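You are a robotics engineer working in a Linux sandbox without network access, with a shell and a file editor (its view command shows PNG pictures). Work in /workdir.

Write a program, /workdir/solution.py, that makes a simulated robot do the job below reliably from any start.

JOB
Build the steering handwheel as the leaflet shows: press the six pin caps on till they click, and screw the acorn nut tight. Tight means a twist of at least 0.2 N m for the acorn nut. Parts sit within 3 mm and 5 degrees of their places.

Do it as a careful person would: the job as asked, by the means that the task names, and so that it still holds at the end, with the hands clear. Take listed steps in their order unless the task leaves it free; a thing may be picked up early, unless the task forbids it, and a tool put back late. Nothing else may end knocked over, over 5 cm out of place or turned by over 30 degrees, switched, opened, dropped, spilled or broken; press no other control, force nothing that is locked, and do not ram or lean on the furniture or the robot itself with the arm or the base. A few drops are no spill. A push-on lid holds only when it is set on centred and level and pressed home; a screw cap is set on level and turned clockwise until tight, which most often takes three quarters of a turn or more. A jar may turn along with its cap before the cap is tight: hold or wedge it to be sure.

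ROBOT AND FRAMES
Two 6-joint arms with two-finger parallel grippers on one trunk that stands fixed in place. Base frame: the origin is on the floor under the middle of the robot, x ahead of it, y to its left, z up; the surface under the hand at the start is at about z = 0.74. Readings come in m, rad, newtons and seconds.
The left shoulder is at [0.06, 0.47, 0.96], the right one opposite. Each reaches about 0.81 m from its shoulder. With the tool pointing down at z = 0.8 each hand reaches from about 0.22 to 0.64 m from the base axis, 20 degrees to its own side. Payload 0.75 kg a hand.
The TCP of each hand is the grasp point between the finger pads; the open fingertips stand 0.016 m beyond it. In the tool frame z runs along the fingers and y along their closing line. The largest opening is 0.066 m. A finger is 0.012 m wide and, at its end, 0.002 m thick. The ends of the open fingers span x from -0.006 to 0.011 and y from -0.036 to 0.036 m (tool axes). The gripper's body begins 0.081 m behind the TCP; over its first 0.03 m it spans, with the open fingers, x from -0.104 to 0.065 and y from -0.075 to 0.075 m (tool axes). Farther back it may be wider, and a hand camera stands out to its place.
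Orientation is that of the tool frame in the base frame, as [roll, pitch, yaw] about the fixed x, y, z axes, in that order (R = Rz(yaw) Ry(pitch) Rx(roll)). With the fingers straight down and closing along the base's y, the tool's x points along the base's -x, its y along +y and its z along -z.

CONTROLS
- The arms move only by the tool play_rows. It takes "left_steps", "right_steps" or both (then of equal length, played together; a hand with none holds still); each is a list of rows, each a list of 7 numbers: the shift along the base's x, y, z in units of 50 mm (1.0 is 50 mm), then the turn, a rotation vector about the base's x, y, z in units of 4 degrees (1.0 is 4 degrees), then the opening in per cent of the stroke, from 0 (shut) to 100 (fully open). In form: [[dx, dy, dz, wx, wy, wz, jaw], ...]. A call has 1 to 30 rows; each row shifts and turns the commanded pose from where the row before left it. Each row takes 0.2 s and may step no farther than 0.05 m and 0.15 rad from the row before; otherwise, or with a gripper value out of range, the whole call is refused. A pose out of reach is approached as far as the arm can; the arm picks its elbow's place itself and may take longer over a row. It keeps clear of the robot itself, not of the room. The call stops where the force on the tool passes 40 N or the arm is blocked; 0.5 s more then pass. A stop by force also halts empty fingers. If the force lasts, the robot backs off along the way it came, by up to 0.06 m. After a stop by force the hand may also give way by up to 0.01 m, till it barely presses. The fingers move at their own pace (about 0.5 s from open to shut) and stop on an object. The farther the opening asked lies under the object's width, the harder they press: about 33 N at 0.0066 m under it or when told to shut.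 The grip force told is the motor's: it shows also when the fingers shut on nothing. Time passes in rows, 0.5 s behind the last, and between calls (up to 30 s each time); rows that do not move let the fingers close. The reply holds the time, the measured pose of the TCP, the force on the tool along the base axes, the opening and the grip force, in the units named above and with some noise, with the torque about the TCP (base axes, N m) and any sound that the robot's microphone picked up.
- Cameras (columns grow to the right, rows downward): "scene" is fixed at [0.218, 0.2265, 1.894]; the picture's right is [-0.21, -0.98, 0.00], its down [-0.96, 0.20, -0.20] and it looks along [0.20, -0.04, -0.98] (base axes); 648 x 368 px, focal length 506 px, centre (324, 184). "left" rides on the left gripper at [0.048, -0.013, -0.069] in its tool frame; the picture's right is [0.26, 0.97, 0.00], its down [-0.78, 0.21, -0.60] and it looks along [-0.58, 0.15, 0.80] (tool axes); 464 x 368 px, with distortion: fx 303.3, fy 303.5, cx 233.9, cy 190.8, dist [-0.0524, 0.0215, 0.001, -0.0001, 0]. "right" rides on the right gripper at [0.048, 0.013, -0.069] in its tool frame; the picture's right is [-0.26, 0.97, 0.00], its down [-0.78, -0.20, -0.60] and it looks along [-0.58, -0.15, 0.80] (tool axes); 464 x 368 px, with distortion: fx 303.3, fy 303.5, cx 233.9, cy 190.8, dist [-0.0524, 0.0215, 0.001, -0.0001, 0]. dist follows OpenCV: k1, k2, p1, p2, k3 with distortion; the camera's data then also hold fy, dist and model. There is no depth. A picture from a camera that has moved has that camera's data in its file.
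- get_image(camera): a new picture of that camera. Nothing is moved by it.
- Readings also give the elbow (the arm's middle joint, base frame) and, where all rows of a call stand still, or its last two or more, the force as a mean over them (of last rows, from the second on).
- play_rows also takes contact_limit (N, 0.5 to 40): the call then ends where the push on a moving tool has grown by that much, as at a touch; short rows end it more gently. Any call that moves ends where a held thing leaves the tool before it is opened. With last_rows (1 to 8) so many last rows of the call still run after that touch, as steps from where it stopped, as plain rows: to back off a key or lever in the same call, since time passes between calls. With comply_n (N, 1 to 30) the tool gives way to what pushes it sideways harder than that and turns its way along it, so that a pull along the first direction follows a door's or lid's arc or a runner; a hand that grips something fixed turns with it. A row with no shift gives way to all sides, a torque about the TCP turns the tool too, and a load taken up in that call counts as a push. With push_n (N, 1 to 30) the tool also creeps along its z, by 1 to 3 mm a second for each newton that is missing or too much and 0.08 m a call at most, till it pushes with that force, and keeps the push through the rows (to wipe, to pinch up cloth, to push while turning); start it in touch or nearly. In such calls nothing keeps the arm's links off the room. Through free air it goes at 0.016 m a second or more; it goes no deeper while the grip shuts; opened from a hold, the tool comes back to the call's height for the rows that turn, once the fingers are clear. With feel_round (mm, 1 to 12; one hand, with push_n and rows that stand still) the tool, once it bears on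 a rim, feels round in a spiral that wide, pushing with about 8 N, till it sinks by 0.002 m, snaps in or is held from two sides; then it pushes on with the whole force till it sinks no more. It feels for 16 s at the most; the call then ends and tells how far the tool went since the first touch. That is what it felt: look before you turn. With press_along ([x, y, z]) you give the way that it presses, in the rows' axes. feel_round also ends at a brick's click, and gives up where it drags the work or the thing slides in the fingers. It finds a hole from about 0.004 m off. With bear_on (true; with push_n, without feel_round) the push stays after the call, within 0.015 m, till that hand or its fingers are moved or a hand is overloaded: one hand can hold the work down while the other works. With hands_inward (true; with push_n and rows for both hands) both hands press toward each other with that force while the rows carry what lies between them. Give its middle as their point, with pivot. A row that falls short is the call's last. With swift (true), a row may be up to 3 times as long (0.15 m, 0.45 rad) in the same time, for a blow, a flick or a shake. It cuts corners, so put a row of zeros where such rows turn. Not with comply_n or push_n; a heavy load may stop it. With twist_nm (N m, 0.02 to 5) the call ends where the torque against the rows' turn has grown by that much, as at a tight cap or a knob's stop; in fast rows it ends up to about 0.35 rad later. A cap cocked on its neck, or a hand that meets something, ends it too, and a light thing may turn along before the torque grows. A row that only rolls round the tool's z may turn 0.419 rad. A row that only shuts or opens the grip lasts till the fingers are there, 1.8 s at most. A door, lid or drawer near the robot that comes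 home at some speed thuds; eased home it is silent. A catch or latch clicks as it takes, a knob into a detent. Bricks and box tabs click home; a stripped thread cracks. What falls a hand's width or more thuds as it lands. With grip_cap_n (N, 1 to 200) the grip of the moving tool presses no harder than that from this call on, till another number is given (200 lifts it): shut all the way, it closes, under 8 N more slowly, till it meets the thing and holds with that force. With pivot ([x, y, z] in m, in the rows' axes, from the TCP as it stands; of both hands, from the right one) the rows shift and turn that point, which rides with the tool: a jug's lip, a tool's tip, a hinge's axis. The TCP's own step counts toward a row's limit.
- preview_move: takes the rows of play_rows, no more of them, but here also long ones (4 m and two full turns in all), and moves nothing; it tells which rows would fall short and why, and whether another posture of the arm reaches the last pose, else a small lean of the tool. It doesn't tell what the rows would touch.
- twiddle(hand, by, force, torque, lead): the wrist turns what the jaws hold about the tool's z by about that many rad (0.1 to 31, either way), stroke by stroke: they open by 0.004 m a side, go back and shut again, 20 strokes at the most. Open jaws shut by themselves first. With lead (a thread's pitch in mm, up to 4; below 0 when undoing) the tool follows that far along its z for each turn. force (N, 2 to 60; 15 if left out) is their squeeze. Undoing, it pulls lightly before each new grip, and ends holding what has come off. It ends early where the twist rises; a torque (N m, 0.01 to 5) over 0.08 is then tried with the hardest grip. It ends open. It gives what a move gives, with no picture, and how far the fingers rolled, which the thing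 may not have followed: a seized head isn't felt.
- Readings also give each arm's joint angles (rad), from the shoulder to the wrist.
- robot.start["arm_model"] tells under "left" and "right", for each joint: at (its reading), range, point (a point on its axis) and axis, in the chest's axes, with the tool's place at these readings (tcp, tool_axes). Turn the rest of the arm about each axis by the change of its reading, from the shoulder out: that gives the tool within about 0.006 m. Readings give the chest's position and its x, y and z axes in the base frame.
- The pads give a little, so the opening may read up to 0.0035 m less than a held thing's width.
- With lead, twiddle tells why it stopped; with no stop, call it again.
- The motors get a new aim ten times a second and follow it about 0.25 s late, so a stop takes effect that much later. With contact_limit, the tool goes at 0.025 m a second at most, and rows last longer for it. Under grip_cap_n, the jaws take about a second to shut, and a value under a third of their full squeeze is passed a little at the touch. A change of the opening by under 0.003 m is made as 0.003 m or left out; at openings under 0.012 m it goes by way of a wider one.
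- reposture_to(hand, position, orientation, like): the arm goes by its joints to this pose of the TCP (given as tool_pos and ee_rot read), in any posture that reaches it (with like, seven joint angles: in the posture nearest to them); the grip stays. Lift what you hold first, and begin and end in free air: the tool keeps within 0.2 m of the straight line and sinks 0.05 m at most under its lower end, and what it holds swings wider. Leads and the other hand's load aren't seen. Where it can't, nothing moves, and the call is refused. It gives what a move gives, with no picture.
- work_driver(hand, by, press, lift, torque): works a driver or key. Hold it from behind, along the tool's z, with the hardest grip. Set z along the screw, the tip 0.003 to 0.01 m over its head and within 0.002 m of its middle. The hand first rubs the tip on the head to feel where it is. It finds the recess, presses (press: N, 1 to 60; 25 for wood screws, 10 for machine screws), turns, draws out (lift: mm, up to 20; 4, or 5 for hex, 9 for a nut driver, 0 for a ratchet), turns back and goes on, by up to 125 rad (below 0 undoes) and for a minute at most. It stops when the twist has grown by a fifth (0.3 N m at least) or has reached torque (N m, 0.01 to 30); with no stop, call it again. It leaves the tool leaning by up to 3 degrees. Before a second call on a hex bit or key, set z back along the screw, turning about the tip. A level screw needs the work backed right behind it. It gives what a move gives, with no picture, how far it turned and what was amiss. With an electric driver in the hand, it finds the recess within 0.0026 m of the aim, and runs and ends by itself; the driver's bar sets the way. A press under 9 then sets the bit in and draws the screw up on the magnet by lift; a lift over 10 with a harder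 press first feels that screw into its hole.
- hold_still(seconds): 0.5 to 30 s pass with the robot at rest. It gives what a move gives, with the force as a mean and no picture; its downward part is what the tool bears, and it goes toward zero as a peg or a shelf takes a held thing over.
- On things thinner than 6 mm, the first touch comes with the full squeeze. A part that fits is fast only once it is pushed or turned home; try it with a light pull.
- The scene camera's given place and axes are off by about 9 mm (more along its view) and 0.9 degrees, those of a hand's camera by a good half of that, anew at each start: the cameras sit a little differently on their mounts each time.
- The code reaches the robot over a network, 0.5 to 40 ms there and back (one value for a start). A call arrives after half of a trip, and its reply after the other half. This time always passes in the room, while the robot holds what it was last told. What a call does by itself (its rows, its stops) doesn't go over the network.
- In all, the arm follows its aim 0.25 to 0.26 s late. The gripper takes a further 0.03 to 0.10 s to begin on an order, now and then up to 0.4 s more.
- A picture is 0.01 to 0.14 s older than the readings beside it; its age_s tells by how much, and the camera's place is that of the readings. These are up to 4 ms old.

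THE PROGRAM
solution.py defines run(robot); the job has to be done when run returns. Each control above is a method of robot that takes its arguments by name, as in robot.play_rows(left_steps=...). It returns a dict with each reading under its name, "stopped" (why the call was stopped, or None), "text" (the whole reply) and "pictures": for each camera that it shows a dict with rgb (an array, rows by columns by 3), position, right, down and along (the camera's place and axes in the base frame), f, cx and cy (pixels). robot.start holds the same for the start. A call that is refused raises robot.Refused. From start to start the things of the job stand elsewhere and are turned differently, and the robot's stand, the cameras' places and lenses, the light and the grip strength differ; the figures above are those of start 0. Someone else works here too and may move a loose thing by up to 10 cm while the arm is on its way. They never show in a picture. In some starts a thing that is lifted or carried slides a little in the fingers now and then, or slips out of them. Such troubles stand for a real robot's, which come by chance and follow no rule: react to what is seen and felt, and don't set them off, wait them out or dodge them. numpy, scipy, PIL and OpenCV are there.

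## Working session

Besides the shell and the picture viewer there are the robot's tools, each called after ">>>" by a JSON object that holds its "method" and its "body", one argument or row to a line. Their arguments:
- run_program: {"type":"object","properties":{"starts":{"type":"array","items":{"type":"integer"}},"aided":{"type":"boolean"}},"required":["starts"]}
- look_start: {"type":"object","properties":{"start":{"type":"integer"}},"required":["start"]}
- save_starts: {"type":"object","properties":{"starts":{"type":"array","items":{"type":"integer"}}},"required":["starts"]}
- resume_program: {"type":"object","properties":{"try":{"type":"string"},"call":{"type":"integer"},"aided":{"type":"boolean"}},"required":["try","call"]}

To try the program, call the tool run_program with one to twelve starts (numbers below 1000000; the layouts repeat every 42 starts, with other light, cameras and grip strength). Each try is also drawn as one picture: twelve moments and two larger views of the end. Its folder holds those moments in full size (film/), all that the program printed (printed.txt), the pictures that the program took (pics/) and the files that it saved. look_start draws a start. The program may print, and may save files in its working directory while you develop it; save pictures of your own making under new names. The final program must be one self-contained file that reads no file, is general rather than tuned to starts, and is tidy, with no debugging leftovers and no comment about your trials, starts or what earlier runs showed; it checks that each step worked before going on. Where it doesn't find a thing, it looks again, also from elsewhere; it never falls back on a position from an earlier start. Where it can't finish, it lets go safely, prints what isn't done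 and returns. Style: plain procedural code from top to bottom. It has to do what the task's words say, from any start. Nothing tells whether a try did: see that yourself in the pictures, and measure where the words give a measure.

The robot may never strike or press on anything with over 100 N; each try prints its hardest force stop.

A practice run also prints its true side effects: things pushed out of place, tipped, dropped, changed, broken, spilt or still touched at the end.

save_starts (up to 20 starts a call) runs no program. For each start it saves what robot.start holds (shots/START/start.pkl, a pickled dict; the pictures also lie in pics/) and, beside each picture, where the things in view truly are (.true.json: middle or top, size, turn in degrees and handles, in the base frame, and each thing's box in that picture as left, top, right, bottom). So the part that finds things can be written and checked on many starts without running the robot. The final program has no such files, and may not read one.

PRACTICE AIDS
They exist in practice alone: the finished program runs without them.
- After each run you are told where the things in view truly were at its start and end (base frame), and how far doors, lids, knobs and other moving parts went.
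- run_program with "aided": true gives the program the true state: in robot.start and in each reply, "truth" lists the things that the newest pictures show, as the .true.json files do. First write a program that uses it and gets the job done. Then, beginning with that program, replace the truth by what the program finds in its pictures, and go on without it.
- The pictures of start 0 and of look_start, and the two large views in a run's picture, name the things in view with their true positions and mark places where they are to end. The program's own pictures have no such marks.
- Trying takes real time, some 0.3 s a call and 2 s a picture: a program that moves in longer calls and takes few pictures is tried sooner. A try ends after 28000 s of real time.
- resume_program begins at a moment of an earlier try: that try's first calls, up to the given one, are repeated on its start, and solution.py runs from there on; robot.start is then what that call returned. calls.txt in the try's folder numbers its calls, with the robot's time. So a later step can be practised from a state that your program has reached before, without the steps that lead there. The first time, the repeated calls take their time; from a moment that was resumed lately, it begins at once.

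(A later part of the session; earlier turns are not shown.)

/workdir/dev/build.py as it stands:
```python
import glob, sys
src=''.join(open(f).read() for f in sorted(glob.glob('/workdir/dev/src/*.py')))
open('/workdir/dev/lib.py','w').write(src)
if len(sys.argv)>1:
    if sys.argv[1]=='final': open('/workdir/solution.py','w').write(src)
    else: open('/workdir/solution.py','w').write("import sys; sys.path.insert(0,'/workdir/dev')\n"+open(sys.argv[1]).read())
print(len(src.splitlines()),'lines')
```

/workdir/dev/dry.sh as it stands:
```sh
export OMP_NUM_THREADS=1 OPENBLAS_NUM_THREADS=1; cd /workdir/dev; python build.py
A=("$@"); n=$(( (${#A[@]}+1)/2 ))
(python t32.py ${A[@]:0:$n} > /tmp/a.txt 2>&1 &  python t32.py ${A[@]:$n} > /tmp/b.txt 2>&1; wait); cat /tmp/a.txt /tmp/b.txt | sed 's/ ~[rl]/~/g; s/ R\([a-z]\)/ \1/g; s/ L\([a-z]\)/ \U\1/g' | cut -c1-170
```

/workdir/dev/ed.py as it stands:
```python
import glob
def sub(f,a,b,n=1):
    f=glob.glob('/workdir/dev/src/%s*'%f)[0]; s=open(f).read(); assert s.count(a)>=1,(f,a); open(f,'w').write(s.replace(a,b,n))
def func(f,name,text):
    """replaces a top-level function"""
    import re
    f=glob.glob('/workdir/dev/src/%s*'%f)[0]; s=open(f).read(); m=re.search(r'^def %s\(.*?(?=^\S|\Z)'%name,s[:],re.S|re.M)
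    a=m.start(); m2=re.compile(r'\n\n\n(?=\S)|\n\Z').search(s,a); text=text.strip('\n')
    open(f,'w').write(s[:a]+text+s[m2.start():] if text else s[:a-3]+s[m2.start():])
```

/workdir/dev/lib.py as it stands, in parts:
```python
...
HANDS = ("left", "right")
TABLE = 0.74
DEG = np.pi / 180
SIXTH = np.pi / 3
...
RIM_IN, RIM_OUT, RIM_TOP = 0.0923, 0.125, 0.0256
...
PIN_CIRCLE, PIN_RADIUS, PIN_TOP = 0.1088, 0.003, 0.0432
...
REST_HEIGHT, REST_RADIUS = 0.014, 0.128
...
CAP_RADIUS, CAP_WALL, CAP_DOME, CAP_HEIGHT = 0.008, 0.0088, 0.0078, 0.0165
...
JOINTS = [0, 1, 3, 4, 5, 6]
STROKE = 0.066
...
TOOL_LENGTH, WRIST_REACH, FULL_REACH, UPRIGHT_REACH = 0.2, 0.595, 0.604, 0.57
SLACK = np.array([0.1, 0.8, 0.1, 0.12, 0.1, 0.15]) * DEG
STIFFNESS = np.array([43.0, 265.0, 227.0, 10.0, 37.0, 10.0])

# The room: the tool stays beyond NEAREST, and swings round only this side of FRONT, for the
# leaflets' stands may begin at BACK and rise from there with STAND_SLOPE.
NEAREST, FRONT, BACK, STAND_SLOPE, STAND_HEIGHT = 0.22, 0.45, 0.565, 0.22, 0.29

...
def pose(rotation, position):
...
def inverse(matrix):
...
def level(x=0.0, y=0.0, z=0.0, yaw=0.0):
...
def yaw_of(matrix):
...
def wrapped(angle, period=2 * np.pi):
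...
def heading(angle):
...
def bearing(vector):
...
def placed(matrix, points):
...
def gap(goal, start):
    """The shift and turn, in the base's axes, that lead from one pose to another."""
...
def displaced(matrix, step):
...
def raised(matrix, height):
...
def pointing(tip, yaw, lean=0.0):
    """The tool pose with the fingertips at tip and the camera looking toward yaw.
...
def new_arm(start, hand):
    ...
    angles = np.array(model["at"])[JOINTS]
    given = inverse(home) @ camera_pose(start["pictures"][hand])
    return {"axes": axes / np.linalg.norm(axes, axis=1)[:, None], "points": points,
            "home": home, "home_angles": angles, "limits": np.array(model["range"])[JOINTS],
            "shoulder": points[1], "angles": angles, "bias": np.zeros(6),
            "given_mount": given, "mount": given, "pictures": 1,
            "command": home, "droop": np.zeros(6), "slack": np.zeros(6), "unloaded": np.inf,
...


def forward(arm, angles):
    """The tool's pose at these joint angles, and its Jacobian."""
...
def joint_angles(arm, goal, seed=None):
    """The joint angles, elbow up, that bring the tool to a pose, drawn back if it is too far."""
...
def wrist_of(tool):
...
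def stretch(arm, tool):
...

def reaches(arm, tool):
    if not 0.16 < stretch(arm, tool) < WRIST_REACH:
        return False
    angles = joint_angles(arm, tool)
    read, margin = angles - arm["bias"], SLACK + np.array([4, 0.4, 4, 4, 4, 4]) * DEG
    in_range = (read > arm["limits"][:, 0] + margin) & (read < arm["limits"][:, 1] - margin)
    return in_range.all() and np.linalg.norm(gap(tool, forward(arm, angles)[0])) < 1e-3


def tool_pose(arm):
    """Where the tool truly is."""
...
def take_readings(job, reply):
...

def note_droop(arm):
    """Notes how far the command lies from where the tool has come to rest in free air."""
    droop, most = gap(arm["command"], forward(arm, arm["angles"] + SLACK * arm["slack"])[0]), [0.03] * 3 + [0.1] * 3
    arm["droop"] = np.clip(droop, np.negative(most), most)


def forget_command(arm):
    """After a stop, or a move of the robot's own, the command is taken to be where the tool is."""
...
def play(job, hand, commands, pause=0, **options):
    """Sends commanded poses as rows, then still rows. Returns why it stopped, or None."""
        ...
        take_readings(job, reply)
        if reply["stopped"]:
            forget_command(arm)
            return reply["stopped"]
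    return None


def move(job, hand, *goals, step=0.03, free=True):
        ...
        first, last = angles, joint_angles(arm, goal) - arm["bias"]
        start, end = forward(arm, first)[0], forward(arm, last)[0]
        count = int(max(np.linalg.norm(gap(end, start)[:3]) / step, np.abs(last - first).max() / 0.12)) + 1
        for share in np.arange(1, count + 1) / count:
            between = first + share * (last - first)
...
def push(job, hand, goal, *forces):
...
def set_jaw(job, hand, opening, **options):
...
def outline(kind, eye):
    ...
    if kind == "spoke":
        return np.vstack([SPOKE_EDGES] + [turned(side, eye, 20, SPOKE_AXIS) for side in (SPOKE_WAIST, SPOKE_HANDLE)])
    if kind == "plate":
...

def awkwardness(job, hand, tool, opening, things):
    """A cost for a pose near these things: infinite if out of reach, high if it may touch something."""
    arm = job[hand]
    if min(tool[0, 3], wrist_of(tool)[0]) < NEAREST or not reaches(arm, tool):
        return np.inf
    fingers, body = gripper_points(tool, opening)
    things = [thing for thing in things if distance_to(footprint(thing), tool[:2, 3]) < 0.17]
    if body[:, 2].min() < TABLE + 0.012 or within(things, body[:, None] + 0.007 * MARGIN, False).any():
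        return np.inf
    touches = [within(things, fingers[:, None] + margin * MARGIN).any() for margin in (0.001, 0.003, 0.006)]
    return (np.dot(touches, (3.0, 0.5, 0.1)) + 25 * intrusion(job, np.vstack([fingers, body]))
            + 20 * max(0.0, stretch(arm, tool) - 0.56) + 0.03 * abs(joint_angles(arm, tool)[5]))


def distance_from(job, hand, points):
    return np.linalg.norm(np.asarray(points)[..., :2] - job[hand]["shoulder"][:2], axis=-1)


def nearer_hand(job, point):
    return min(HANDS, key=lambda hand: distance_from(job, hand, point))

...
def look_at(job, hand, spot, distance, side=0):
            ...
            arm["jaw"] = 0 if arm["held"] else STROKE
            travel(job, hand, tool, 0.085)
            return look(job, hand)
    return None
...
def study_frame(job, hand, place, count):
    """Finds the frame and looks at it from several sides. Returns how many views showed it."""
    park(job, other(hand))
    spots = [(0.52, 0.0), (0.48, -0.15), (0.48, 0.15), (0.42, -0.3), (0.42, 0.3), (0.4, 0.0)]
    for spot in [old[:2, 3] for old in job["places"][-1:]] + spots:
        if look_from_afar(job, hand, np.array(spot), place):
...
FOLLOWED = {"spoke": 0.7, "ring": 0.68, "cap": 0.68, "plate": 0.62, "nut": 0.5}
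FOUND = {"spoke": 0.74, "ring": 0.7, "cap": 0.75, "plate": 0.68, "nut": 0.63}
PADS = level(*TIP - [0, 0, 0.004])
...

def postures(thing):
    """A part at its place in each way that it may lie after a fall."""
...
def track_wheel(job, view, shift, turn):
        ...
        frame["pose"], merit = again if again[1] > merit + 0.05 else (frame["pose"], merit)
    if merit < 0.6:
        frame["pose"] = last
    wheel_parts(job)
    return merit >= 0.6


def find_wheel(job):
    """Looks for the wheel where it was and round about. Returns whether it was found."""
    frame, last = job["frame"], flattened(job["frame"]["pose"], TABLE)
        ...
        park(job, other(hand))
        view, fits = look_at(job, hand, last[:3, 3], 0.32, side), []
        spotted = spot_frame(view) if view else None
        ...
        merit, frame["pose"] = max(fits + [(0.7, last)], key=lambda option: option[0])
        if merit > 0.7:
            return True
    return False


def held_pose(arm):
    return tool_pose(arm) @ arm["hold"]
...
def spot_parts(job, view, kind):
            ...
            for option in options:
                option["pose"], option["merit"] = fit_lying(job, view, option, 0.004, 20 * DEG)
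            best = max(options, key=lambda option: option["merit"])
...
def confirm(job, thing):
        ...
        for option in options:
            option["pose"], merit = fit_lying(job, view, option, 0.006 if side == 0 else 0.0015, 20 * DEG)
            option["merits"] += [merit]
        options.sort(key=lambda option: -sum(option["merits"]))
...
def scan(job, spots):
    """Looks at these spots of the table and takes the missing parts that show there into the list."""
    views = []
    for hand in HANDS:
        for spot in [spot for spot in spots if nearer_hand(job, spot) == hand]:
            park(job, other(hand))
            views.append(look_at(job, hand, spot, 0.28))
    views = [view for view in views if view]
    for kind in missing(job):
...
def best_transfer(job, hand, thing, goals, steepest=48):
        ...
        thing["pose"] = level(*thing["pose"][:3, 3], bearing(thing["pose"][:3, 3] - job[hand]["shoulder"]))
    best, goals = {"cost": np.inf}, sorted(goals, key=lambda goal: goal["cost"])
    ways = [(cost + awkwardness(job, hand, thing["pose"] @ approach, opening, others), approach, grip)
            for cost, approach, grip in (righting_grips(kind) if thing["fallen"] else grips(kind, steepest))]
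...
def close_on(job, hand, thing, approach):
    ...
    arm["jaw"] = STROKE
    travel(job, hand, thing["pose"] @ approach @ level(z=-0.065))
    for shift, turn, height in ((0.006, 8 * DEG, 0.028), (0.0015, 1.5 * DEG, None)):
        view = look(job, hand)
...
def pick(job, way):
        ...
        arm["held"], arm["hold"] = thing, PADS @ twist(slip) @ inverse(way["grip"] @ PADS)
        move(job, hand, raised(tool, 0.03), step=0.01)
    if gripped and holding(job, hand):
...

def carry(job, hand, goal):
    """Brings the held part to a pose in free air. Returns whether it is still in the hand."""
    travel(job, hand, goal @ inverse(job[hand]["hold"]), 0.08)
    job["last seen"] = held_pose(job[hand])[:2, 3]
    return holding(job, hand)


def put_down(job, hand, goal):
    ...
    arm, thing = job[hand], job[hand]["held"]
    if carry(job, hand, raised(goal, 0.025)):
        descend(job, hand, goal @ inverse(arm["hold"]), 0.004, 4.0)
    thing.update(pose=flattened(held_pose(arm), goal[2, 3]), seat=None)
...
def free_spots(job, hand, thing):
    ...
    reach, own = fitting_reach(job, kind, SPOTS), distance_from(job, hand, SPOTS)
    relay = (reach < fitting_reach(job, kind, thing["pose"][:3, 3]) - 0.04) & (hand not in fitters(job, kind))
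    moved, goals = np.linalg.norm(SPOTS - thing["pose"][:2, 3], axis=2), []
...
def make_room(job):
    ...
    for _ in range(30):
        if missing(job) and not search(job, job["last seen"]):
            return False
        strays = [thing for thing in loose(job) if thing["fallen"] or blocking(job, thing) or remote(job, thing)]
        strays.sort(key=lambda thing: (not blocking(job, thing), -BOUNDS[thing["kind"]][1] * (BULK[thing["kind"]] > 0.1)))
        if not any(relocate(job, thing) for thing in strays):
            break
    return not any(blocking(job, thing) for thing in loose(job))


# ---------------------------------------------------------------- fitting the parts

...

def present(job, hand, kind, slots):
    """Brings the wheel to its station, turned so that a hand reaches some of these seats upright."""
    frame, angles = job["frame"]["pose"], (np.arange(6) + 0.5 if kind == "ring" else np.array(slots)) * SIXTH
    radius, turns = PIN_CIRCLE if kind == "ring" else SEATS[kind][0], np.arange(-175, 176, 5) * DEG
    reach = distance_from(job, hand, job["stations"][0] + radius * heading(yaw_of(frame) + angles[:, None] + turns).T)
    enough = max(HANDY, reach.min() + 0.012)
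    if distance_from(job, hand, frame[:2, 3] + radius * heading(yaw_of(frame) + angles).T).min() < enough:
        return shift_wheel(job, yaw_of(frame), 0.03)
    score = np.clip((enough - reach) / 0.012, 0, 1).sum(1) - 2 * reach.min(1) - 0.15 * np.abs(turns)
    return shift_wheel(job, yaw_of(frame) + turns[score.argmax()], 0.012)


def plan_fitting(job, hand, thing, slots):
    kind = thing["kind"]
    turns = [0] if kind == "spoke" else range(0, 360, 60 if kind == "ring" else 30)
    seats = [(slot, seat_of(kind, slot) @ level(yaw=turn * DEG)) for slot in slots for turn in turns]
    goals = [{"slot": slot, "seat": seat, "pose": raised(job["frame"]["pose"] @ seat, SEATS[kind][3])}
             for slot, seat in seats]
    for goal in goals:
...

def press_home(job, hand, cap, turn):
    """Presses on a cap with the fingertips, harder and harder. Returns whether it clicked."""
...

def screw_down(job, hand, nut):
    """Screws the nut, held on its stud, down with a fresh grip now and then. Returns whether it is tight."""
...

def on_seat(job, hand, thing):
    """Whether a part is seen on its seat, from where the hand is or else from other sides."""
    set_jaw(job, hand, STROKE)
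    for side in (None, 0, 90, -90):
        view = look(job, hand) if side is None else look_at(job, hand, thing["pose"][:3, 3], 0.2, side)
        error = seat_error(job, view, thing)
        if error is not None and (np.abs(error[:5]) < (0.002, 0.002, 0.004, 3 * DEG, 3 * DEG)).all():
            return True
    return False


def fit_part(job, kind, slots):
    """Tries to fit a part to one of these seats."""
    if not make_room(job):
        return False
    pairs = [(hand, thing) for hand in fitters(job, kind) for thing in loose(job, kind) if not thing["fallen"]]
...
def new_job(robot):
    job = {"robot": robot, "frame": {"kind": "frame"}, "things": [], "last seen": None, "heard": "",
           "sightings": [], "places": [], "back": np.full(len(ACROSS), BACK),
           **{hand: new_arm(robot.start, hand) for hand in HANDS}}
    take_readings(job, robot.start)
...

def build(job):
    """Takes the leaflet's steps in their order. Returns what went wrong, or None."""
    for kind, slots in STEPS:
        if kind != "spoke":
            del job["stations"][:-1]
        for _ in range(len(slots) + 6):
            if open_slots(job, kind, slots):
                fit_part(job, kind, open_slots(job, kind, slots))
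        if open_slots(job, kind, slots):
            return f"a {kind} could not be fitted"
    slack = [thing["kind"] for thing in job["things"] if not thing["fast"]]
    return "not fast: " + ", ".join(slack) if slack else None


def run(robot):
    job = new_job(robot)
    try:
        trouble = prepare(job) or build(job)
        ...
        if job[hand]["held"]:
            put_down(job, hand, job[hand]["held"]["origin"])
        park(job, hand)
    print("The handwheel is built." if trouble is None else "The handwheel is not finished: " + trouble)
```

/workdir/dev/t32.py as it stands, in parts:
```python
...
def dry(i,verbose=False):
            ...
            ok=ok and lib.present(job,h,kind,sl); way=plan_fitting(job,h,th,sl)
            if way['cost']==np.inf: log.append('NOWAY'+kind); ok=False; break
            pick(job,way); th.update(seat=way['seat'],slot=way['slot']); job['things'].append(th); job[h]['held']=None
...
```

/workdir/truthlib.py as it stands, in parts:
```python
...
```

```bash
cd /workdir/dev; cat > /tmp/e1.py <<'E'
import sys; sys.path.insert(0,'/workdir/dev')
from ed import *
# ---- head
sub('00','''SLACK = np.array''','''JOINT_MARGIN = np.array([4, 1.2, 4, 4, 4, 9])[:, None] * DEG * [1, -1]
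SLACK = np.array''')
sub('00','''# The room: the tool stays beyond NEAREST, and swings round only this side of FRONT, for the
# leaflets' stands may begin at BACK and rise from there with STAND_SLOPE.
NEAREST, FRONT, BACK, STAND_SLOPE, STAND_HEIGHT = 0.22, 0.45, 0.565, 0.22, 0.29''',
'''# The room. The tool swings round only between NEAR and FAR: on one side is the robot's own
# deck, and on the other the leaflets' stands may begin at BACK and rise with STAND_SLOPE.
DECK_FRONT, DECK_TOP, NEAR, FAR = 0.193, 0.835, 0.31, 0.45
BACK, STAND_SLOPE, STAND_HEIGHT = 0.565, 0.22, 0.29''')
# ---- arm
sub('20','''    given = inverse(home) @ camera_pose(start["pictures"][hand])
''','''    given = inverse(home) @ camera_pose(start["pictures"][hand])
    # The wrist is kept bent, away from where it would flip over.
    limits = np.array(model["range"])[JOINTS]
    limits[3], limits[4, 0] = (-75 * DEG, 75 * DEG), 8 * DEG
''')
sub('20','"limits": np.array(model["range"])[JOINTS],','"limits": limits,')
func('20','reaches','''
def reaches(arm, tool):
    if not 0.16 < stretch(arm, tool) < WRIST_REACH:
        return False
    angles = joint_angles(arm, tool)
    in_range = np.clip(angles - arm["bias"], *(arm["limits"] + JOINT_MARGIN).T) + arm["bias"]
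    return np.linalg.norm(gap(tool, forward(arm, in_range)[0])) < 1e-3
''')
func('20','note_droop','''
def note_droop(arm):
    """Notes how far the command lies from where the tool has come to rest in free air."""
    arm["droop"] = gap(arm["command"], forward(arm, arm["angles"] + SLACK * arm["slack"])[0])
''')
sub('20','''        if reply["stopped"]:
            forget_command(arm)
            return reply["stopped"]''','''        if reply["stopped"] or "out of reach" in reply["text"]:
            forget_command(arm)
            return reply["stopped"] or "out of reach"''')
func('20','move','''
def move(job, hand, *goals, step=0.03, free=True, lifted=None):
    """Moves the tool straight to each true pose in turn, taking up the slack of the joints.

    A move that may touch something is not free. The function lifted sets the height on the way.
    """
    arm = job[hand]
    angles, commands, arm["unloaded"] = arm["angles"], [], np.inf
    limits = (arm["limits"] + JOINT_MARGIN / 2).T
    for goal in goals:
        first, last = angles, np.clip(joint_angles(arm, goal) - arm["bias"], *limits)
        start, end = forward(arm, first)[0], forward(arm, last)[0]
        count = int(max(np.linalg.norm(gap(end, start)[:3]) / step, np.abs(last - first).max() / 0.12)) + 1
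        for share in np.arange(1, count + 1) / count:
            between = first + share * (last - first) + arm["bias"]
            ends = [forward(arm, ends + arm["bias"])[0][:3, 3] for ends in (first, last)]
            target = pose(forward(arm, between)[0][:3, :3], ends[0] + share * (ends[1] - ends[0]))
            following = np.clip(joint_angles(arm, lifted(target) if lifted else target, between) - arm["bias"], *limits)
            arm["slack"] = np.clip(arm["slack"] + (following - angles) / (0.04 * DEG), -1, 1)
            angles = following
            commands.append(displaced(forward(arm, angles + SLACK * arm["slack"])[0], arm["droop"]))
    stopped = play(job, hand, commands)
    if free and not stopped:
        note_droop(arm)
    return stopped
''')
sub('20','''        start, end = forward(arm, first)[0], forward(arm, last)[0]
        count = int(max(np.linalg.norm(gap(end, start)[:3]) / step, np.abs(last - first).max() / 0.12)) + 1
''','''        start, end = (forward(arm, read + arm["bias"])[0][:3, 3] for read in (first, last))
        count = int(max(np.linalg.norm(end - start) / step, np.abs(last - first).max() / 0.12)) + 1
''')
sub('20','''            ends = [forward(arm, ends + arm["bias"])[0][:3, 3] for ends in (first, last)]
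            target = pose(forward(arm, between)[0][:3, :3], ends[0] + share * (ends[1] - ends[0]))
''','''            target = pose(forward(arm, between)[0][:3, :3], start + share * (end - start))
''')
func('20','travel','''
def lean_of(tool):
    return np.arccos(np.clip(-tool[2, 2], -1, 1))


def facing(tool):
    return bearing(-tool[:2, 0])


def drawn_in(tool):
    """The nearest pose in which the tool has room to swing round."""
    upright = pointing(tip_of(tool), facing(tool))
    tool = displaced(upright, gap(tool, upright) * min(1.0, 20 * DEG / (lean_of(tool) + 1e-9)))
    return level(x=np.clip(tool[0, 3], NEAR, FAR) - tool[0, 3]) @ tool


def passing_height(job, hand, tool):
    """The fingertips' height at which a held part passes closely over whatever lies near it."""
    thing = {**job[hand]["held"], "pose": tool @ job[hand]["hold"]}
    tops = [other["pose"][2, 3] + BOUNDS[other["kind"]][2]
            - 0.6 * max(0.0, apart(footprint(other), footprint(thing)) - 0.035) for other in everything(job)]
    floor = TABLE + REST_HEIGHT * (apart(job["rest"], footprint(thing)) < 0.035)
    return max(tops + [floor]) + 0.025 + max(0.0, tip_of(tool)[2] - thing["pose"][2, 3])


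def travel(job, hand, goal, height=0.075):
    """Goes to a pose clear of the things on the table, the deck and the stands. Returns whether it got there."""
    arm = job[hand]

    def lifted(tool):
        if arm["held"] and lean_of(tool) < 12 * DEG:
            return raised(tool, passing_height(job, hand, tool) + extra - tip_of(tool)[2])
        return raised(tool, max(0.0, TABLE + height + extra - tip_of(tool)[2]))

    for extra in (0.0, 0.04, 0.08):
        start = tool_pose(arm)
        way = np.linalg.norm(gap(goal, start) * [1, 1, 0, 0.1, 0.1, 0.1])
        corners = [drawn_in(tool) for tool in (start, goal) if way > 0.08 and not NEAR < tool[0, 3] < FAR]
        route = [lifted(tool) for tool in [start] + corners + [goal]]
        stopped = way > 0.02 and (route[0][2, 3] > start[2, 3] + 0.004 and move(job, hand, route[0], step=0.035)
                                  or move(job, hand, *route[1:], step=0.035, lifted=lifted))
        if not stopped and (way <= 0.02 or abs(route[-1][2, 3] - goal[2, 3]) > 0.001):
            stopped = move(job, hand, goal)
        if arm["held"] and not holding(job, hand):
            return False
        if not stopped and np.linalg.norm(gap(goal, tool_pose(arm)) * [1, 1, 1, 0.1, 0.1, 0.1]) < 0.03:
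            return True
    return False
''')
sub('20','''tops = [other["pose"][2, 3] + BOUNDS[other["kind"]][2]
            - 0.6 * max(0.0, apart(footprint(other), footprint(thing)) - 0.035) for other in everything(job)]''',
'''tops = [below["pose"][2, 3] + BOUNDS[below["kind"]][2]
            - 0.6 * max(0.0, apart(footprint(below), footprint(thing)) - 0.035) for below in everything(job)]''')
# ---- room
func('52','allowed','''
def near_deck(points, margin=0.0):
    return ((points[:, 0] < DECK_FRONT + margin) & (points[:, 2] < DECK_TOP + margin)).any()


def allowed(job, hand, tool):
    """Whether the arm reaches a pose in the open, clear of the robot and the stands."""
    points = np.vstack(gripper_points(tool, STROKE))
    return (min(tool[0, 3], wrist_of(tool)[0]) > DECK_FRONT + 0.03 and reaches(job[hand], tool)
            and not near_deck(points) and intrusion(job, points) == 0)
''')
func('52','awkwardness','''
def awkwardness(job, hand, tool, opening, things):
    """A cost for a pose near these things: infinite if out of reach, high if it may touch something."""
    arm = job[hand]
    if min(tool[0, 3], wrist_of(tool)[0]) < DECK_FRONT or not reaches(arm, tool):
        return np.inf
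    fingers, body = gripper_points(tool, opening)
    points = np.vstack([fingers, body])
    things = [thing for thing in things if distance_to(footprint(thing), tool[:2, 3]) < 0.17]
    if near_deck(points) or body[:, 2].min() < TABLE + 0.012 or within(things, body[:, None] + 0.007 * MARGIN, False).any():
        return np.inf
    touches = [within(things, fingers[:, None] + margin * MARGIN).any() for margin in (0.001, 0.003, 0.006)]
    return (np.dot(touches, (3.0, 0.5, 0.1)) + 25 * intrusion(job, points) + 0.4 * near_deck(points, 0.007)
            + 20 * max(0.0, stretch(arm, tool) - 0.56) + 0.03 * abs(joint_angles(arm, tool)[5]) + 0.15 * whim(job))


def whim(job, count=None):
    """Chance costs that grow with each setback, so that what has failed is tried in another way."""
    return min(job["setbacks"], 4) * job["chance"].random(count)
''')
sub('52','''            travel(job, hand, tool, 0.085)
''','''            park(job, other(hand))
            travel(job, hand, tool, 0.085)
''')
sub('55','''    park(job, other(hand))
    spots''','    spots')
sub('57','''        park(job, other(hand))
        view, fits''','        view, fits')
sub('60','''    park(job, other(hand))
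    for side''','    for side')
sub('60','''    views = []
    for hand in HANDS:
        for spot in [spot for spot in spots if nearer_hand(job, spot) == hand]:
            park(job, other(hand))
            views.append(look_at(job, hand, spot, 0.28))
''','''    views = [look_at(job, hand, spot, 0.28) for hand in HANDS for spot in spots if nearer_hand(job, spot) == hand]
''')
# ---- tracking
sub('57','"nut": 0.63}','"nut": 0.67}')
sub('57','''def postures(thing):''','''def stands_out(job, view, thing):
    """How much a cap or the nut shows as a brass or a gleaming spot of its own on the bare mat."""
    eye, (_, radius, height) = view["pose"][:3, 3], BOUNDS[thing["kind"]]
    sight = placed(body_pose(thing), np.array([0, 0, height / 2])) - eye
    side = np.r_[heading(bearing(sight) + np.pi / 2), 0]
    circle = heading(np.arange(36) * 10 * DEG).T @ [side, np.cross(sight / np.linalg.norm(sight), side)]
    rays = sight + radius * np.array([0.3, 0.65, 1.6, 2.1])[:, None, None] * circle
    behind = eye + rays * (TABLE - eye[2]) / np.minimum(rays[..., 2:], -0.01)
    bare = in_sight(view, behind.reshape(-1, 3), neighbours(job, [thing])).reshape(4, -1)
    coloured, _, light = sample(tints(view), project(view, placed(inverse(view["pose"]), behind))).transpose(2, 0, 1)
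    plain = bare & (coloured < 0.4) & (np.abs(light - np.roll(light, 1, 1)) < 0.1)
    own = coloured > 0.4 if thing["kind"] == "cap" else (coloured < 0.4) * min(1.0, np.ptp(light[:2]) / 0.6) / 1.4
    return min(1.0, 2 * (bare * own)[:2].mean() * plain[2:].sum() / max(bare[2:].sum(), 24))


def recognise(job, view, thing, shift):
    """Fits a part that is only guessed at. Returns how much it looks like one."""
    thing["pose"], merit = fit_lying(job, view, thing, shift, 20 * DEG)
    return merit * (stands_out(job, view, thing) if thing["kind"] in ("cap", "nut") else 1)


def postures(thing):''')
sub('57','''    if merit < 0.6:
        frame["pose"] = last
    wheel_parts(job)
    return merit >= 0.6''','''    there = merit > (0.5 if np.linalg.norm(gap(frame["pose"], last) * [1, 1, 1, 0, 0, RIM_OUT]) < 0.003 else 0.6)
    frame["pose"] = frame["pose"] if there else last
    wheel_parts(job)
    return there''')
sub('60','''option["pose"], option["merit"] = fit_lying(job, view, option, 0.004, 20 * DEG)''','''option["merit"] = recognise(job, view, option, 0.004)''')
sub('60','''            option["pose"], merit = fit_lying(job, view, option, 0.006 if side == 0 else 0.0015, 20 * DEG)
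            option["merits"] += [merit]''','''            option["merits"] += [recognise(job, view, option, 0.006 if side == 0 else 0.0015)]''')
# ---- handling
sub('70','''    best, goals = {"cost": np.inf}, sorted(goals, key=lambda goal: goal["cost"])
''','''    goals = [goal for goal in goals if not near_deck(footprint({**thing, "pose": goal["pose"]}), 0.025)]
    best, goals = {"cost": np.inf}, sorted(goals, key=lambda goal: goal["cost"])
''')
sub('70','''    travel(job, hand, thing["pose"] @ approach @ level(z=-0.065))
''','''    if not travel(job, hand, thing["pose"] @ approach @ level(z=-0.065)):
        return False
''')
sub('70','move(job, hand, raised(tool, 0.03), step=0.01)','move(job, hand, raised(tool, 0.025), step=0.01)')
func('70','carry','''
def carry(job, hand, goal):
    """Brings the held part to a pose in free air. Returns whether it is there and still in the hand."""
    there = travel(job, hand, goal @ inverse(job[hand]["hold"]), 0.08)
    job["last seen"] = held_pose(job[hand])[:2, 3]
    return there
''')
# ---- wheel
sub('75',''' - 0.04) & (hand not in fitters(job, kind))''',''' - 0.04)''')
sub('75','''    relay = (reach < fitting_reach(job, kind, thing["pose"][:3, 3]) - 0.04)''','''    relay = (reach < fitting_reach(job, kind, thing["pose"][:3, 3]) - 0.04) & remote(job, thing)''')
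sub('75','''        if not any(relocate(job, thing) for thing in strays):
            break
''','''        if not any(relocate(job, thing) for thing in strays):
            phantoms = [thing for thing in strays if blocking(job, thing) and not confirm(job, thing)]
            if not phantoms:
                break
            job["things"], job["last seen"] = without(job["things"], *phantoms), phantoms[0]["pose"][:2, 3]
''')
# ---- fitting
func('80','present','''
def present(job, hand, kind, slots):
    """Brings the wheel to its station, turned so that a hand reaches some of these seats upright."""
    frame, angles = job["frame"]["pose"], (np.arange(6) + 0.5 if kind == "ring" else np.array(slots)) * SIXTH
    radius, turns = PIN_CIRCLE if kind == "ring" else SEATS[kind][0], np.arange(-175, 176, 5) * DEG

    def reach(middle, turn):
        ways = heading(yaw_of(frame) + angles[:, None] + turn).T
        cramped = (kind == "spoke") & (middle[0] + HANDLES * ways[..., 0] < DECK_FRONT + 0.03)
        return distance_from(job, hand, middle + radius * ways) + cramped

    reached = reach(job["stations"][0], turns)
    enough = max(HANDY, reached.min() + 0.012)
    if reach(frame[:2, 3], 0.0).min() < enough and job["setbacks"] % 3 < 2:
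        return shift_wheel(job, yaw_of(frame), 0.03)
    score = np.clip((enough - reached) / 0.012, 0, 1).sum(1) - 2 * reached.min(1) - 0.15 * np.abs(turns)
    return shift_wheel(job, yaw_of(frame) + turns[np.argmax(score + 0.1 * whim(job, len(turns)))], 0.012)
''')
func('80','press_home','''
def press_home(job, cap):
    """Presses on a cap with the fingertips, harder and harder. Returns whether it clicked."""
    def touching(yaw):
        return pointing(placed(cap["pose"], np.array([0, 0, CAP_HEIGHT])), yaw)

    turned = [(hand, turn, facing(tool_pose(job[hand])) + turn) for hand in HANDS for turn in np.arange(-4, 4) * 45 * DEG]
    cost, hand, yaw = min((awkwardness(job, hand, touching(yaw), 0.005, loose(job)) + 0.05 * abs(turn) + 0.3 * whim(job)
                           + np.linalg.norm(gap(touching(yaw), tool_pose(job[hand]))[:3]), hand, yaw)
                          for hand, turn, yaw in turned)
    if cost == np.inf:
        return False
    arm = job[hand]
    park(job, other(hand))
    arm["jaw"] = STROKE
    travel(job, hand, raised(touching(yaw), 0.04))
    if not on_seat(job, hand, cap):
        return False
    arm["jaw"] = 0.005
    travel(job, hand, raised(touching(yaw), 0.02))
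    descend(job, hand, raised(touching(yaw), 0.001), 0.003, 3.0)
    touch = tool_pose(arm)
    for force in range(12, 49, 6):
        if clicked(job) or job["reply"][hand + "_ft_force"][2] > 32 or push(job, hand, touch, force - 3, force):
            break
    move(job, hand, raised(touch, 0.008), step=0.003, free=False)
    move(job, hand, raised(touch, 0.05))
    return clicked(job) and on_seat(job, hand, cap)
''')
func('80','screw_down','''
def screw_down(job, nut):
    """Screws the nut down on its stud, with a fresh grip now and then. Returns whether it is tight."""
    hand, grip, floor = job["main hand"], pointing([0, 0, 0.003], np.pi / 6), SEATS["nut"][1]
    arm, down, tight = job[hand], False, False
    for _ in range(12):
        height, first = nut["seat"][2, 3] - floor, yaw_of(nut["seat"])
        if arm["width"] > GRIP_WIDTH["nut"] + 0.005 and not close_on(job, hand, nut, grip):
            let_go(job, hand)
            find_wheel(job)
            break
        if down:
            down, tight = False, tighten(job, hand)
        else:
            reply = job["robot"].twiddle(hand=hand, by=3 * np.pi, force=20, torque=0.06, lead=1000 * PITCH)
            take_readings(job, reply)
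            forget_command(arm)
            height = max(0.0, height - PITCH * reply["fingers rolled"] / (2 * np.pi))
            down = "twist" in (reply["stopped"] or "") or height == 0
        yaw = yaw_of(inverse(job["frame"]["pose"]) @ tool_pose(arm) @ inverse(grip))
        nut["seat"] = level(z=floor + height, yaw=first + wrapped(yaw - first, SIXTH))
        let_go(job, hand)
        wheel_parts(job)
        if tight:
            break
    return on_seat(job, hand, nut) and tight
''')
func('80','on_seat','''
def on_seat(job, hand, thing):
    """Whether a part is seen on its seat, from where the hand is or from other sides. If not, it is off the list."""
    if job[hand]["jaw"] < STROKE:
        set_jaw(job, hand, STROKE)
    for side in (None, 0, 90, -90):
        view = look(job, hand) if side is None else look_at(job, hand, thing["pose"][:3, 3], 0.2, side)
        error = seat_error(job, view, thing)
        if error is not None and (np.abs(error[:5]) < (0.002, 0.002, 0.004, 3 * DEG, 3 * DEG)).all():
            return True
        if side == 0:
            find_wheel(job)
    job["things"], job["last seen"] = without(job["things"], thing), thing["pose"][:2, 3]
    return False
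''')
func('80','fit_part','''
def fasten(job, thing):
    """Presses a cap home or screws the nut tight. Returns whether it is fast."""
    if thing["kind"] == "nut":
        thing["fast"] = screw_down(job, thing)
    else:
        if job["setbacks"] > 1:
            present(job, job["main hand"], "cap", [thing["slot"]])
        thing["fast"] = press_home(job, thing)
    return thing["fast"]


def fit_part(job, kind, slots):
    """Tries to set a part on one of these seats. Returns whether it did."""
    if not make_room(job):
        return False
    pairs = [(hand, thing) for hand in fitters(job, kind) for thing in loose(job, kind) if not thing["fallen"]]
    if not pairs:
        return False
    hand, thing = min(pairs, key=lambda pair: distance_from(job, pair[0], pair[1]["pose"][:3, 3]) + 0.02 * whim(job))
    if not present(job, hand, kind, slots):
        return False
    way = plan_fitting(job, hand, thing, slots)
    if way["cost"] == np.inf and kind != "ring" and job["setbacks"] % 3 == 0:
        relocate(job, thing)
    if way["cost"] == np.inf or not pick(job, way):
        return False
    job["heard"] = ""
    if not thread_on(job, hand, way["seat"]):
        if holding(job, hand):
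            put_down(job, hand, thing["origin"])
        else:
            let_go(job, hand)
        find_wheel(job)
        return False
    thing.update(seat=raised(way["seat"], THREAD * (kind == "nut")), slot=way["slot"], fast=kind not in ("cap", "nut"))
    job["things"].append(thing)
    if kind == "nut":
        job[hand]["held"] = None
        return True
    let_go(job, hand, 0.01)
    if kind == "cap" and not clicked(job):
        return True
    thing["fast"] = True
    return on_seat(job, hand, thing)
''')
sub('90','''"heard": "",
''','''"heard": "",
           "setbacks": 0, "chance": np.random.default_rng(0),
''')
sub('90','''        find_wheel(job)
    return "the frame''','''        job["setbacks"] += 1
        find_wheel(job)
    return "the frame''')
func('90','build','''
def build(job):
    """Takes the leaflet's steps in their order. Returns what went wrong, or None."""
    job["setbacks"] = 0
    for kind, slots in STEPS:
        if kind != "spoke":
            del job["stations"][:-1]
        for tries in itertools.count():
            slack, wanted = [thing for thing in wheel_parts(job)[1:] if not thing["fast"]], open_slots(job, kind, slots)
            if not slack and not wanted:
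                break
            if job["setbacks"] > 8 or tries > 30:
                return f"a {kind} could not be {'made fast' if slack else 'fitted'}, and the later steps are not done"
            done = fasten(job, slack[0]) if slack else fit_part(job, kind, wanted)
            job["setbacks"] = 0 if done else job["setbacks"] + 1
    return None
''')
E
python /tmp/e1.py && python build.py && python -c "import lib" && grep -n "NEAREST\b\|FRONT\b" lib.py | grep -v "INTER_\|DECK_"
```

```text
1988 lines
```

```bash
cd /workdir/dev; cat > /tmp/e2.py <<'E'
import sys; sys.path.insert(0,'/workdir/dev')
from ed import *
sub('57','''        if merit > 0.7:
            return True
    return False


def held_pose''','''        wheel_parts(job)
        if merit > 0.7:
            return True
    return False


def held_pose''')
sub('80','''nut["seat"] = level(z=floor + height, yaw''','''nut["seat"] = level(z=floor + height * (not tight), yaw''')
sub('70','''    if carry(job, hand, raised(goal, 0.025)):
        descend''','''    if not carry(job, hand, raised(goal, 0.025)):
        goal = flattened(held_pose(arm), goal[2, 3])
    if holding(job, hand):
        descend''')
sub('70','''if not near_deck(footprint({**thing, "pose": goal["pose"]}), 0.025)]''','''if footprint({**thing, "pose": goal["pose"]})[:, 0].min() > DECK_FRONT + 0.025]''')
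sub('80','''job["setbacks"] % 3 == 0''','''job["setbacks"] % 3 == 1''')
sub('75','''    relay = (reach < fitting_reach(job, kind, thing["pose"][:3, 3]) - 0.04) & remote(job, thing)''','''    present_reach = fitting_reach(job, kind, thing["pose"][:3, 3])
    relay = (reach < present_reach - 0.04) & (present_reach > HANDY)''')
sub('75','''job["last seen"]):
            return False
''','''job["last seen"]):
            job["setbacks"] += 3
            return False
''')
sub('90','''            put_down(job, hand, job[hand]["held"]["origin"])
''','''            put_down(job, hand, job[hand]["held"]["origin"])
        elif job[hand]["jaw"] == 0:
            let_go(job, hand)
''')
E
python /tmp/e2.py; sed -i "s/            if way\['cost'\]==np.inf: log.append('NOWAY'+kind); ok=False; break/            if way['cost']==np.inf and kind!='ring' and log.count('re')<2: log.append('re'); lib.relocate(job,th); continue\n&/" t32.py; time bash dry.sh $(seq 0 41)
```

```text
1995 lines
0 OK D49/63 D62/50 10s p s20 C C |~ s N44!3.7~ s~ s s~ s s10~ s | n~ R C C~ C C~ C C44 C p n
1 OK D66/48 D63/50 9s p c n10 |~ s~ s s s~ s s10 | C~ R C~ C C~ C c C p n
2 OK D63/49 D62/50 7s p C N n |~ s~ s s s~ s10 s10 | C R C~ C10 C~ C C p n
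3 OK D67/54 D68/54 13s p c C10 n48 |~ s s~ s s10 s s20~~ s s20 s | R15 C c~ C10~ C10~ C10 C38~ C10 p n
4 OK D65/54 D65/54 11s p C n |~ s s~ s s~~ s s10 s | R C~ C~ C~ C~ C C44~ C p n
5 OK D61/52 D61/51 8s p C C N n |~ s~ s s s~ s s10 | R C C~ C C~ C C p n
6 OK D72/45 D62/53 8s p n |~ s s s s s s14 s | C C C~ R C C~ C C~ C C30 C p n
7 OK D68/49 D66/50 10s p c c n10 |~ s s~ s s s s10~ s |~ R C~ C~ C~ C~ c c p n
8 OK D58/57 D62/53 11s p C C c n |~ s~ s~ s s s10~ s s10~ s |~ R C C~ C c C~ C p n
9 OK D60/58 D65/54 13s p C C c N10 n |~ s~~ s s s~15~ s s20 s |~ R C c~ C~ C~ C~ C p n
10 OK D63/55 D64/54 7s p c n30 |~ s s~ s s~ s s10 s | R C~ C c C~ C C10 C p n
11 OK D71/41 D67/45 11s p s C n |~ s s~ s s s~ s10 | C10~ R C10~ C10~ C10~ C10~ C10~ C p n
12 OK D79/37 D70/43 14s p s c |~ n44 s s~ s s s10~ s10 | C10~ R30 c C10~ C10~ C10~ C10~ C10 p n
13 OK D58/53 D62/50 11s p c C C N n |~ s~ s~15~ s s~ s10~15~ s10 |~ R C C c~ C C C38~ C p n
14 OK D76/43 D65/52 10s p s n |~ s s s s s s10 s | C20~ R C~ C~ C~ C~ C~ C p n
15 OK D59/52 D61/49 8s p C c N n |~ s~ s s s~ s s10 |~ R C C~ C C~15 C c p n
16 OK D72/40 D65/46 11s p s s c N10 |~ s s~ s s s~ s10 | C C C10 n10~ R C c~ C~ C~ C10~ C p n
17 OK D64/53 D64/53 9s p C c C n |~ s s~ s s s s10~ s | R C~ C c~ C~ C p n
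18 FAIL D68/43 D66/45 9s p c C10 n |~ s s~ s s s~ s10 | C~ R C c~ C~ C re re NOWAYcap
19 OK D61/51 D61/49 7s p c10 n |~ s~ s s s~ s s10 |~ R C c10 C~ C10 C~ C p n
20 OK D68/43 D62/49 9s p C C n10 |~ s s~ s s s~ s10 |~ R C~ C C~ C c44 c C38 C p n
21 OK D59/52 D62/50 12s p C C C N n |~ s~ s~15~ s s~ s~15~ s10 |~ R C C~ C C~ C C p n
22 OK D60/57 D62/54 14s p C C c N n10 |~ s~~ s s s~15~ s s10 s |~ R C c~ C C~ C~ C p n
23 OK D63/50 D62/50 10s p C C N n |~ s~ s s s~ s s10 |~ R C~ C C~ C C~ C p n
24 OK D64/53 D64/54 10s p C C C n |~ s s~ s s s s20~ s | R C~ C C~ C C~ C p n
25 OK D57/54 D61/49 12s s C C C N n |~ s~ s~15~ s s~ s10~15~ s10 | p~ R C C~ C C10~ C C p n
26 FAIL D69/49 D66/52 12s p C10 C n44 |~ s s~ s s s s10~ s |~ R C~ C~ C~ C C30~ C~ re re NOWAYcap
27 OK D58/53 D62/50 10s p C10 C c n44 |~15 s~ s~15~ s s~ s s10~15~ s |~ R C C~ C C c~ C p n
28 OK D60/55 D62/53 11s p C C c C n |~ s s~ s s~ s s10~ s |~ R C C~ C C~ C c p n
29 OK D64/48 D64/48 7s p C c C n |~ s~ s s s~ s10 s | R C c~ C C~ C p n
30 OK D75/39 D69/44 14s p c n10 |~ s s~ s s s~ s10 | C C20~ R15 C10~ C10~ C10~ C10 c10~ C10 p n
31 OK D70/43 D62/50 9s p s C n |~ s s~ s s s~ s | C C C~ R C C~ C C~ C p n
32 OK D66/52 D64/54 9s p c n30 |~ s s~ s s s s10~ s |~ R C~ C C~ C C~ c p n
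33 OK D54/56 D61/49 10s p C C C n |~ s~ s~15~ s s~ s~15~ s10 |~ R C C~ C C~ C C p n
34 OK D57/57 D62/52 10s s C C n20 |~ s~ s~ s s~ s s20~ s | p~ R C C~ C C~ C C p n
35 OK D60/50 D61/49 9s p s C C N n |~~ s~15~ s s s~ s s10 | R C10 C~ C10 C~15 C C10 C p n
36 OK D70/50 D65/54 10s p c n |~ s s~ s s s s10~ s | C~ R c C~ C~ C~ C C20~ C p n
37 OK D60/57 D64/54 12s p C C C c N10 n |~ s~~ s s s~15~ s s20 s |~ R C~ C c C~15~ C C p n
38 OK D60/51 D61/49 8s p C C n |~ s~ s s s~ s s10 |~ R C C~ C C~15 C C20 C p n
39 OK D69/56 D70/54 11s p s10 n20 |~15 s s~ s s~~ s s20 s |~ R30 C10~ C10~ C10~ C10~ C10 C30~ C10 p n
40 OK D60/56 D62/54 10s p C C n |~ s~ s s s~ s s10~ s |~ R C C~ C C~ C C10 p n
41 OK D68/54 D65/52 11s C C30 C c N n10 |~ s s~ s s~ s s10 s | C~ R C~ C~ C~ C~ C~ c p n
real	3m42.248s
user	7m2.079s
sys	0m2.031s
```

```bash
cd /workdir/dev; cat > t68.py <<'E'
import t32
from t32 import *
for i in (18,26):
    box={}; f=lib.choose_stations
    t32.choose_stations=lambda job:(box.update(job=job),f(job))
    t32.dry(i); job=box['job']; th=loose(job,'cap')[0]; print(th['pose'][:2,3],[distance_from(job,h,th['pose'][:3,3]).round(3) for h in HANDS],job['frame']['pose'][:2,3],job['edges'],job['rest'])
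    for h in HANDS:
        arm=job[h]; th['pose']=level(*th['pose'][:3,3],bearing(th['pose'][:3,3]-arm['shoulder'])); print(h,len(free_spots(job,h,th)),np.degrees(arm['bias']).round(1))
        for lean in (38,44,48,52,56,60):
            sl=.004*np.sin(lean*DEG); tool=th['pose']@pointing([sl,0,.0015+sl],0,lean*DEG); fi,bo=gripper_points(tool,.03)
            print('  ',lean,'stretch %.3f'%stretch(arm,tool),np.degrees(joint_angles(arm,tool)-arm['bias']).round(),reaches(arm,tool),'body %.3f'%(bo[:,2].min()-TABLE),awkwardness(job,h,tool,.03,without(everything(job),th)))
E
python t68.py | cut -c1-200
```

```text
18 FAIL D68/43 D66/45 9s Rp Rc Lc10 Rn | ~r Rs Rs ~r Rs Rs Rs ~r Rs10 | Lc ~r Lr Lc Rc ~r Lc ~r Lc re re NOWAYcap
[ 0.61 -0.03] [np.float64(0.743), np.float64(0.7)] [ 0.35 -0.12] (np.float64(0.238), np.float64(-0.758), np.float64(0.38)) [[0.48 0.19 0.13]]
left 96 [-0.4  0.4 -0.4 -4.6  2.8  0.4]
   38 stretch 0.618 [43. 78. 20.  5. 41. -0.] False body 0.027 inf
   44 stretch 0.602 [43. 78. 24.  5. 31. -0.] False body 0.018 inf
   48 stretch 0.593 [43. 73. 35.  5. 21. -0.] False body 0.011 inf
   52 stretch 0.584 [43. 71. 42.  5. 12. -0.] False body 0.005 inf
   56 stretch 0.577 [43. 70. 47.  5.  4. -0.] False body -0.002 inf
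   60 stretch 0.572 [43. 70. 50.  6. -3. -2.] False body -0.008 inf
right 96 [ 0.6  0.2 -0.  -4.2 -1.1  1.4]
   38 stretch 0.575 [38. 65. 48.  4. 30. -1.] True body 0.027 inf
   44 stretch 0.559 [38. 62. 56.  4. 18. -1.] True body 0.018 inf
   48 stretch 0.550 [38. 61. 61.  4. 11. -1.] False body 0.011 inf
   52 stretch 0.542 [38. 61. 64.  4.  4. -1.] False body 0.005 inf
   56 stretch 0.535 [38. 61. 67.  4. -3. -1.] False body -0.002 inf
   60 stretch 0.530 [38. 61. 69.  4. -9. -1.] False body -0.008 inf
26 FAIL D69/49 D66/52 12s Rp Lc10 Lc Rn44 | ~r Rs Rs ~r Rs Rs Rs Rs10 ~r Rs | ~r Lr Lc ~r Lc ~r Lc ~r Lc Lc30 ~r Lc ~r re re NOWAYcap
[0.65 0.06] [np.float64(0.718), np.float64(0.788)] [ 0.41 -0.09] (np.float64(0.30798889300106974), np.float64(-0.682), np.float64(0.43800000000000006)) [[0.56 0.23 0.13]]
left 96 [-0.  -0.5 -0.9  2.3  1.9  0.3]
   38 stretch 0.593 [35. 72. 36. -2. 34. -0.] False body 0.027 inf
   44 stretch 0.577 [35. 68. 47. -2. 21. -0.] True body 0.018 inf
   48 stretch 0.568 [35. 66. 53. -2. 13. -0.] True body 0.011 inf
   52 stretch 0.560 [35. 65. 57. -2.  5. -0.] False body 0.005 inf
   56 stretch 0.553 [35. 65. 60. -0. -2. -2.] False body -0.002 inf
   60 stretch 0.547 [35. 65. 63. -2. -8. -0.] False body -0.008 inf
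right 96 [ 0.5 -0.7  0.1 -3.6  0.  -0.9]
   38 stretch 0.662 [41. 79. 19.  4. 44.  1.] False body 0.027 inf
   44 stretch 0.647 [41. 81. 19.  4. 37.  1.] False body 0.018 inf
   48 stretch 0.637 [41. 82. 19.  4. 32.  1.] False body 0.011 inf
   52 stretch 0.629 [41. 83. 19.  4. 27.  1.] False body 0.005 inf
   56 stretch 0.622 [41. 84. 19.  4. 21.  1.] False body -0.002 inf
   60 stretch 0.616 [41. 85. 19.  4. 16.  1.] False body -0.008 inf
```

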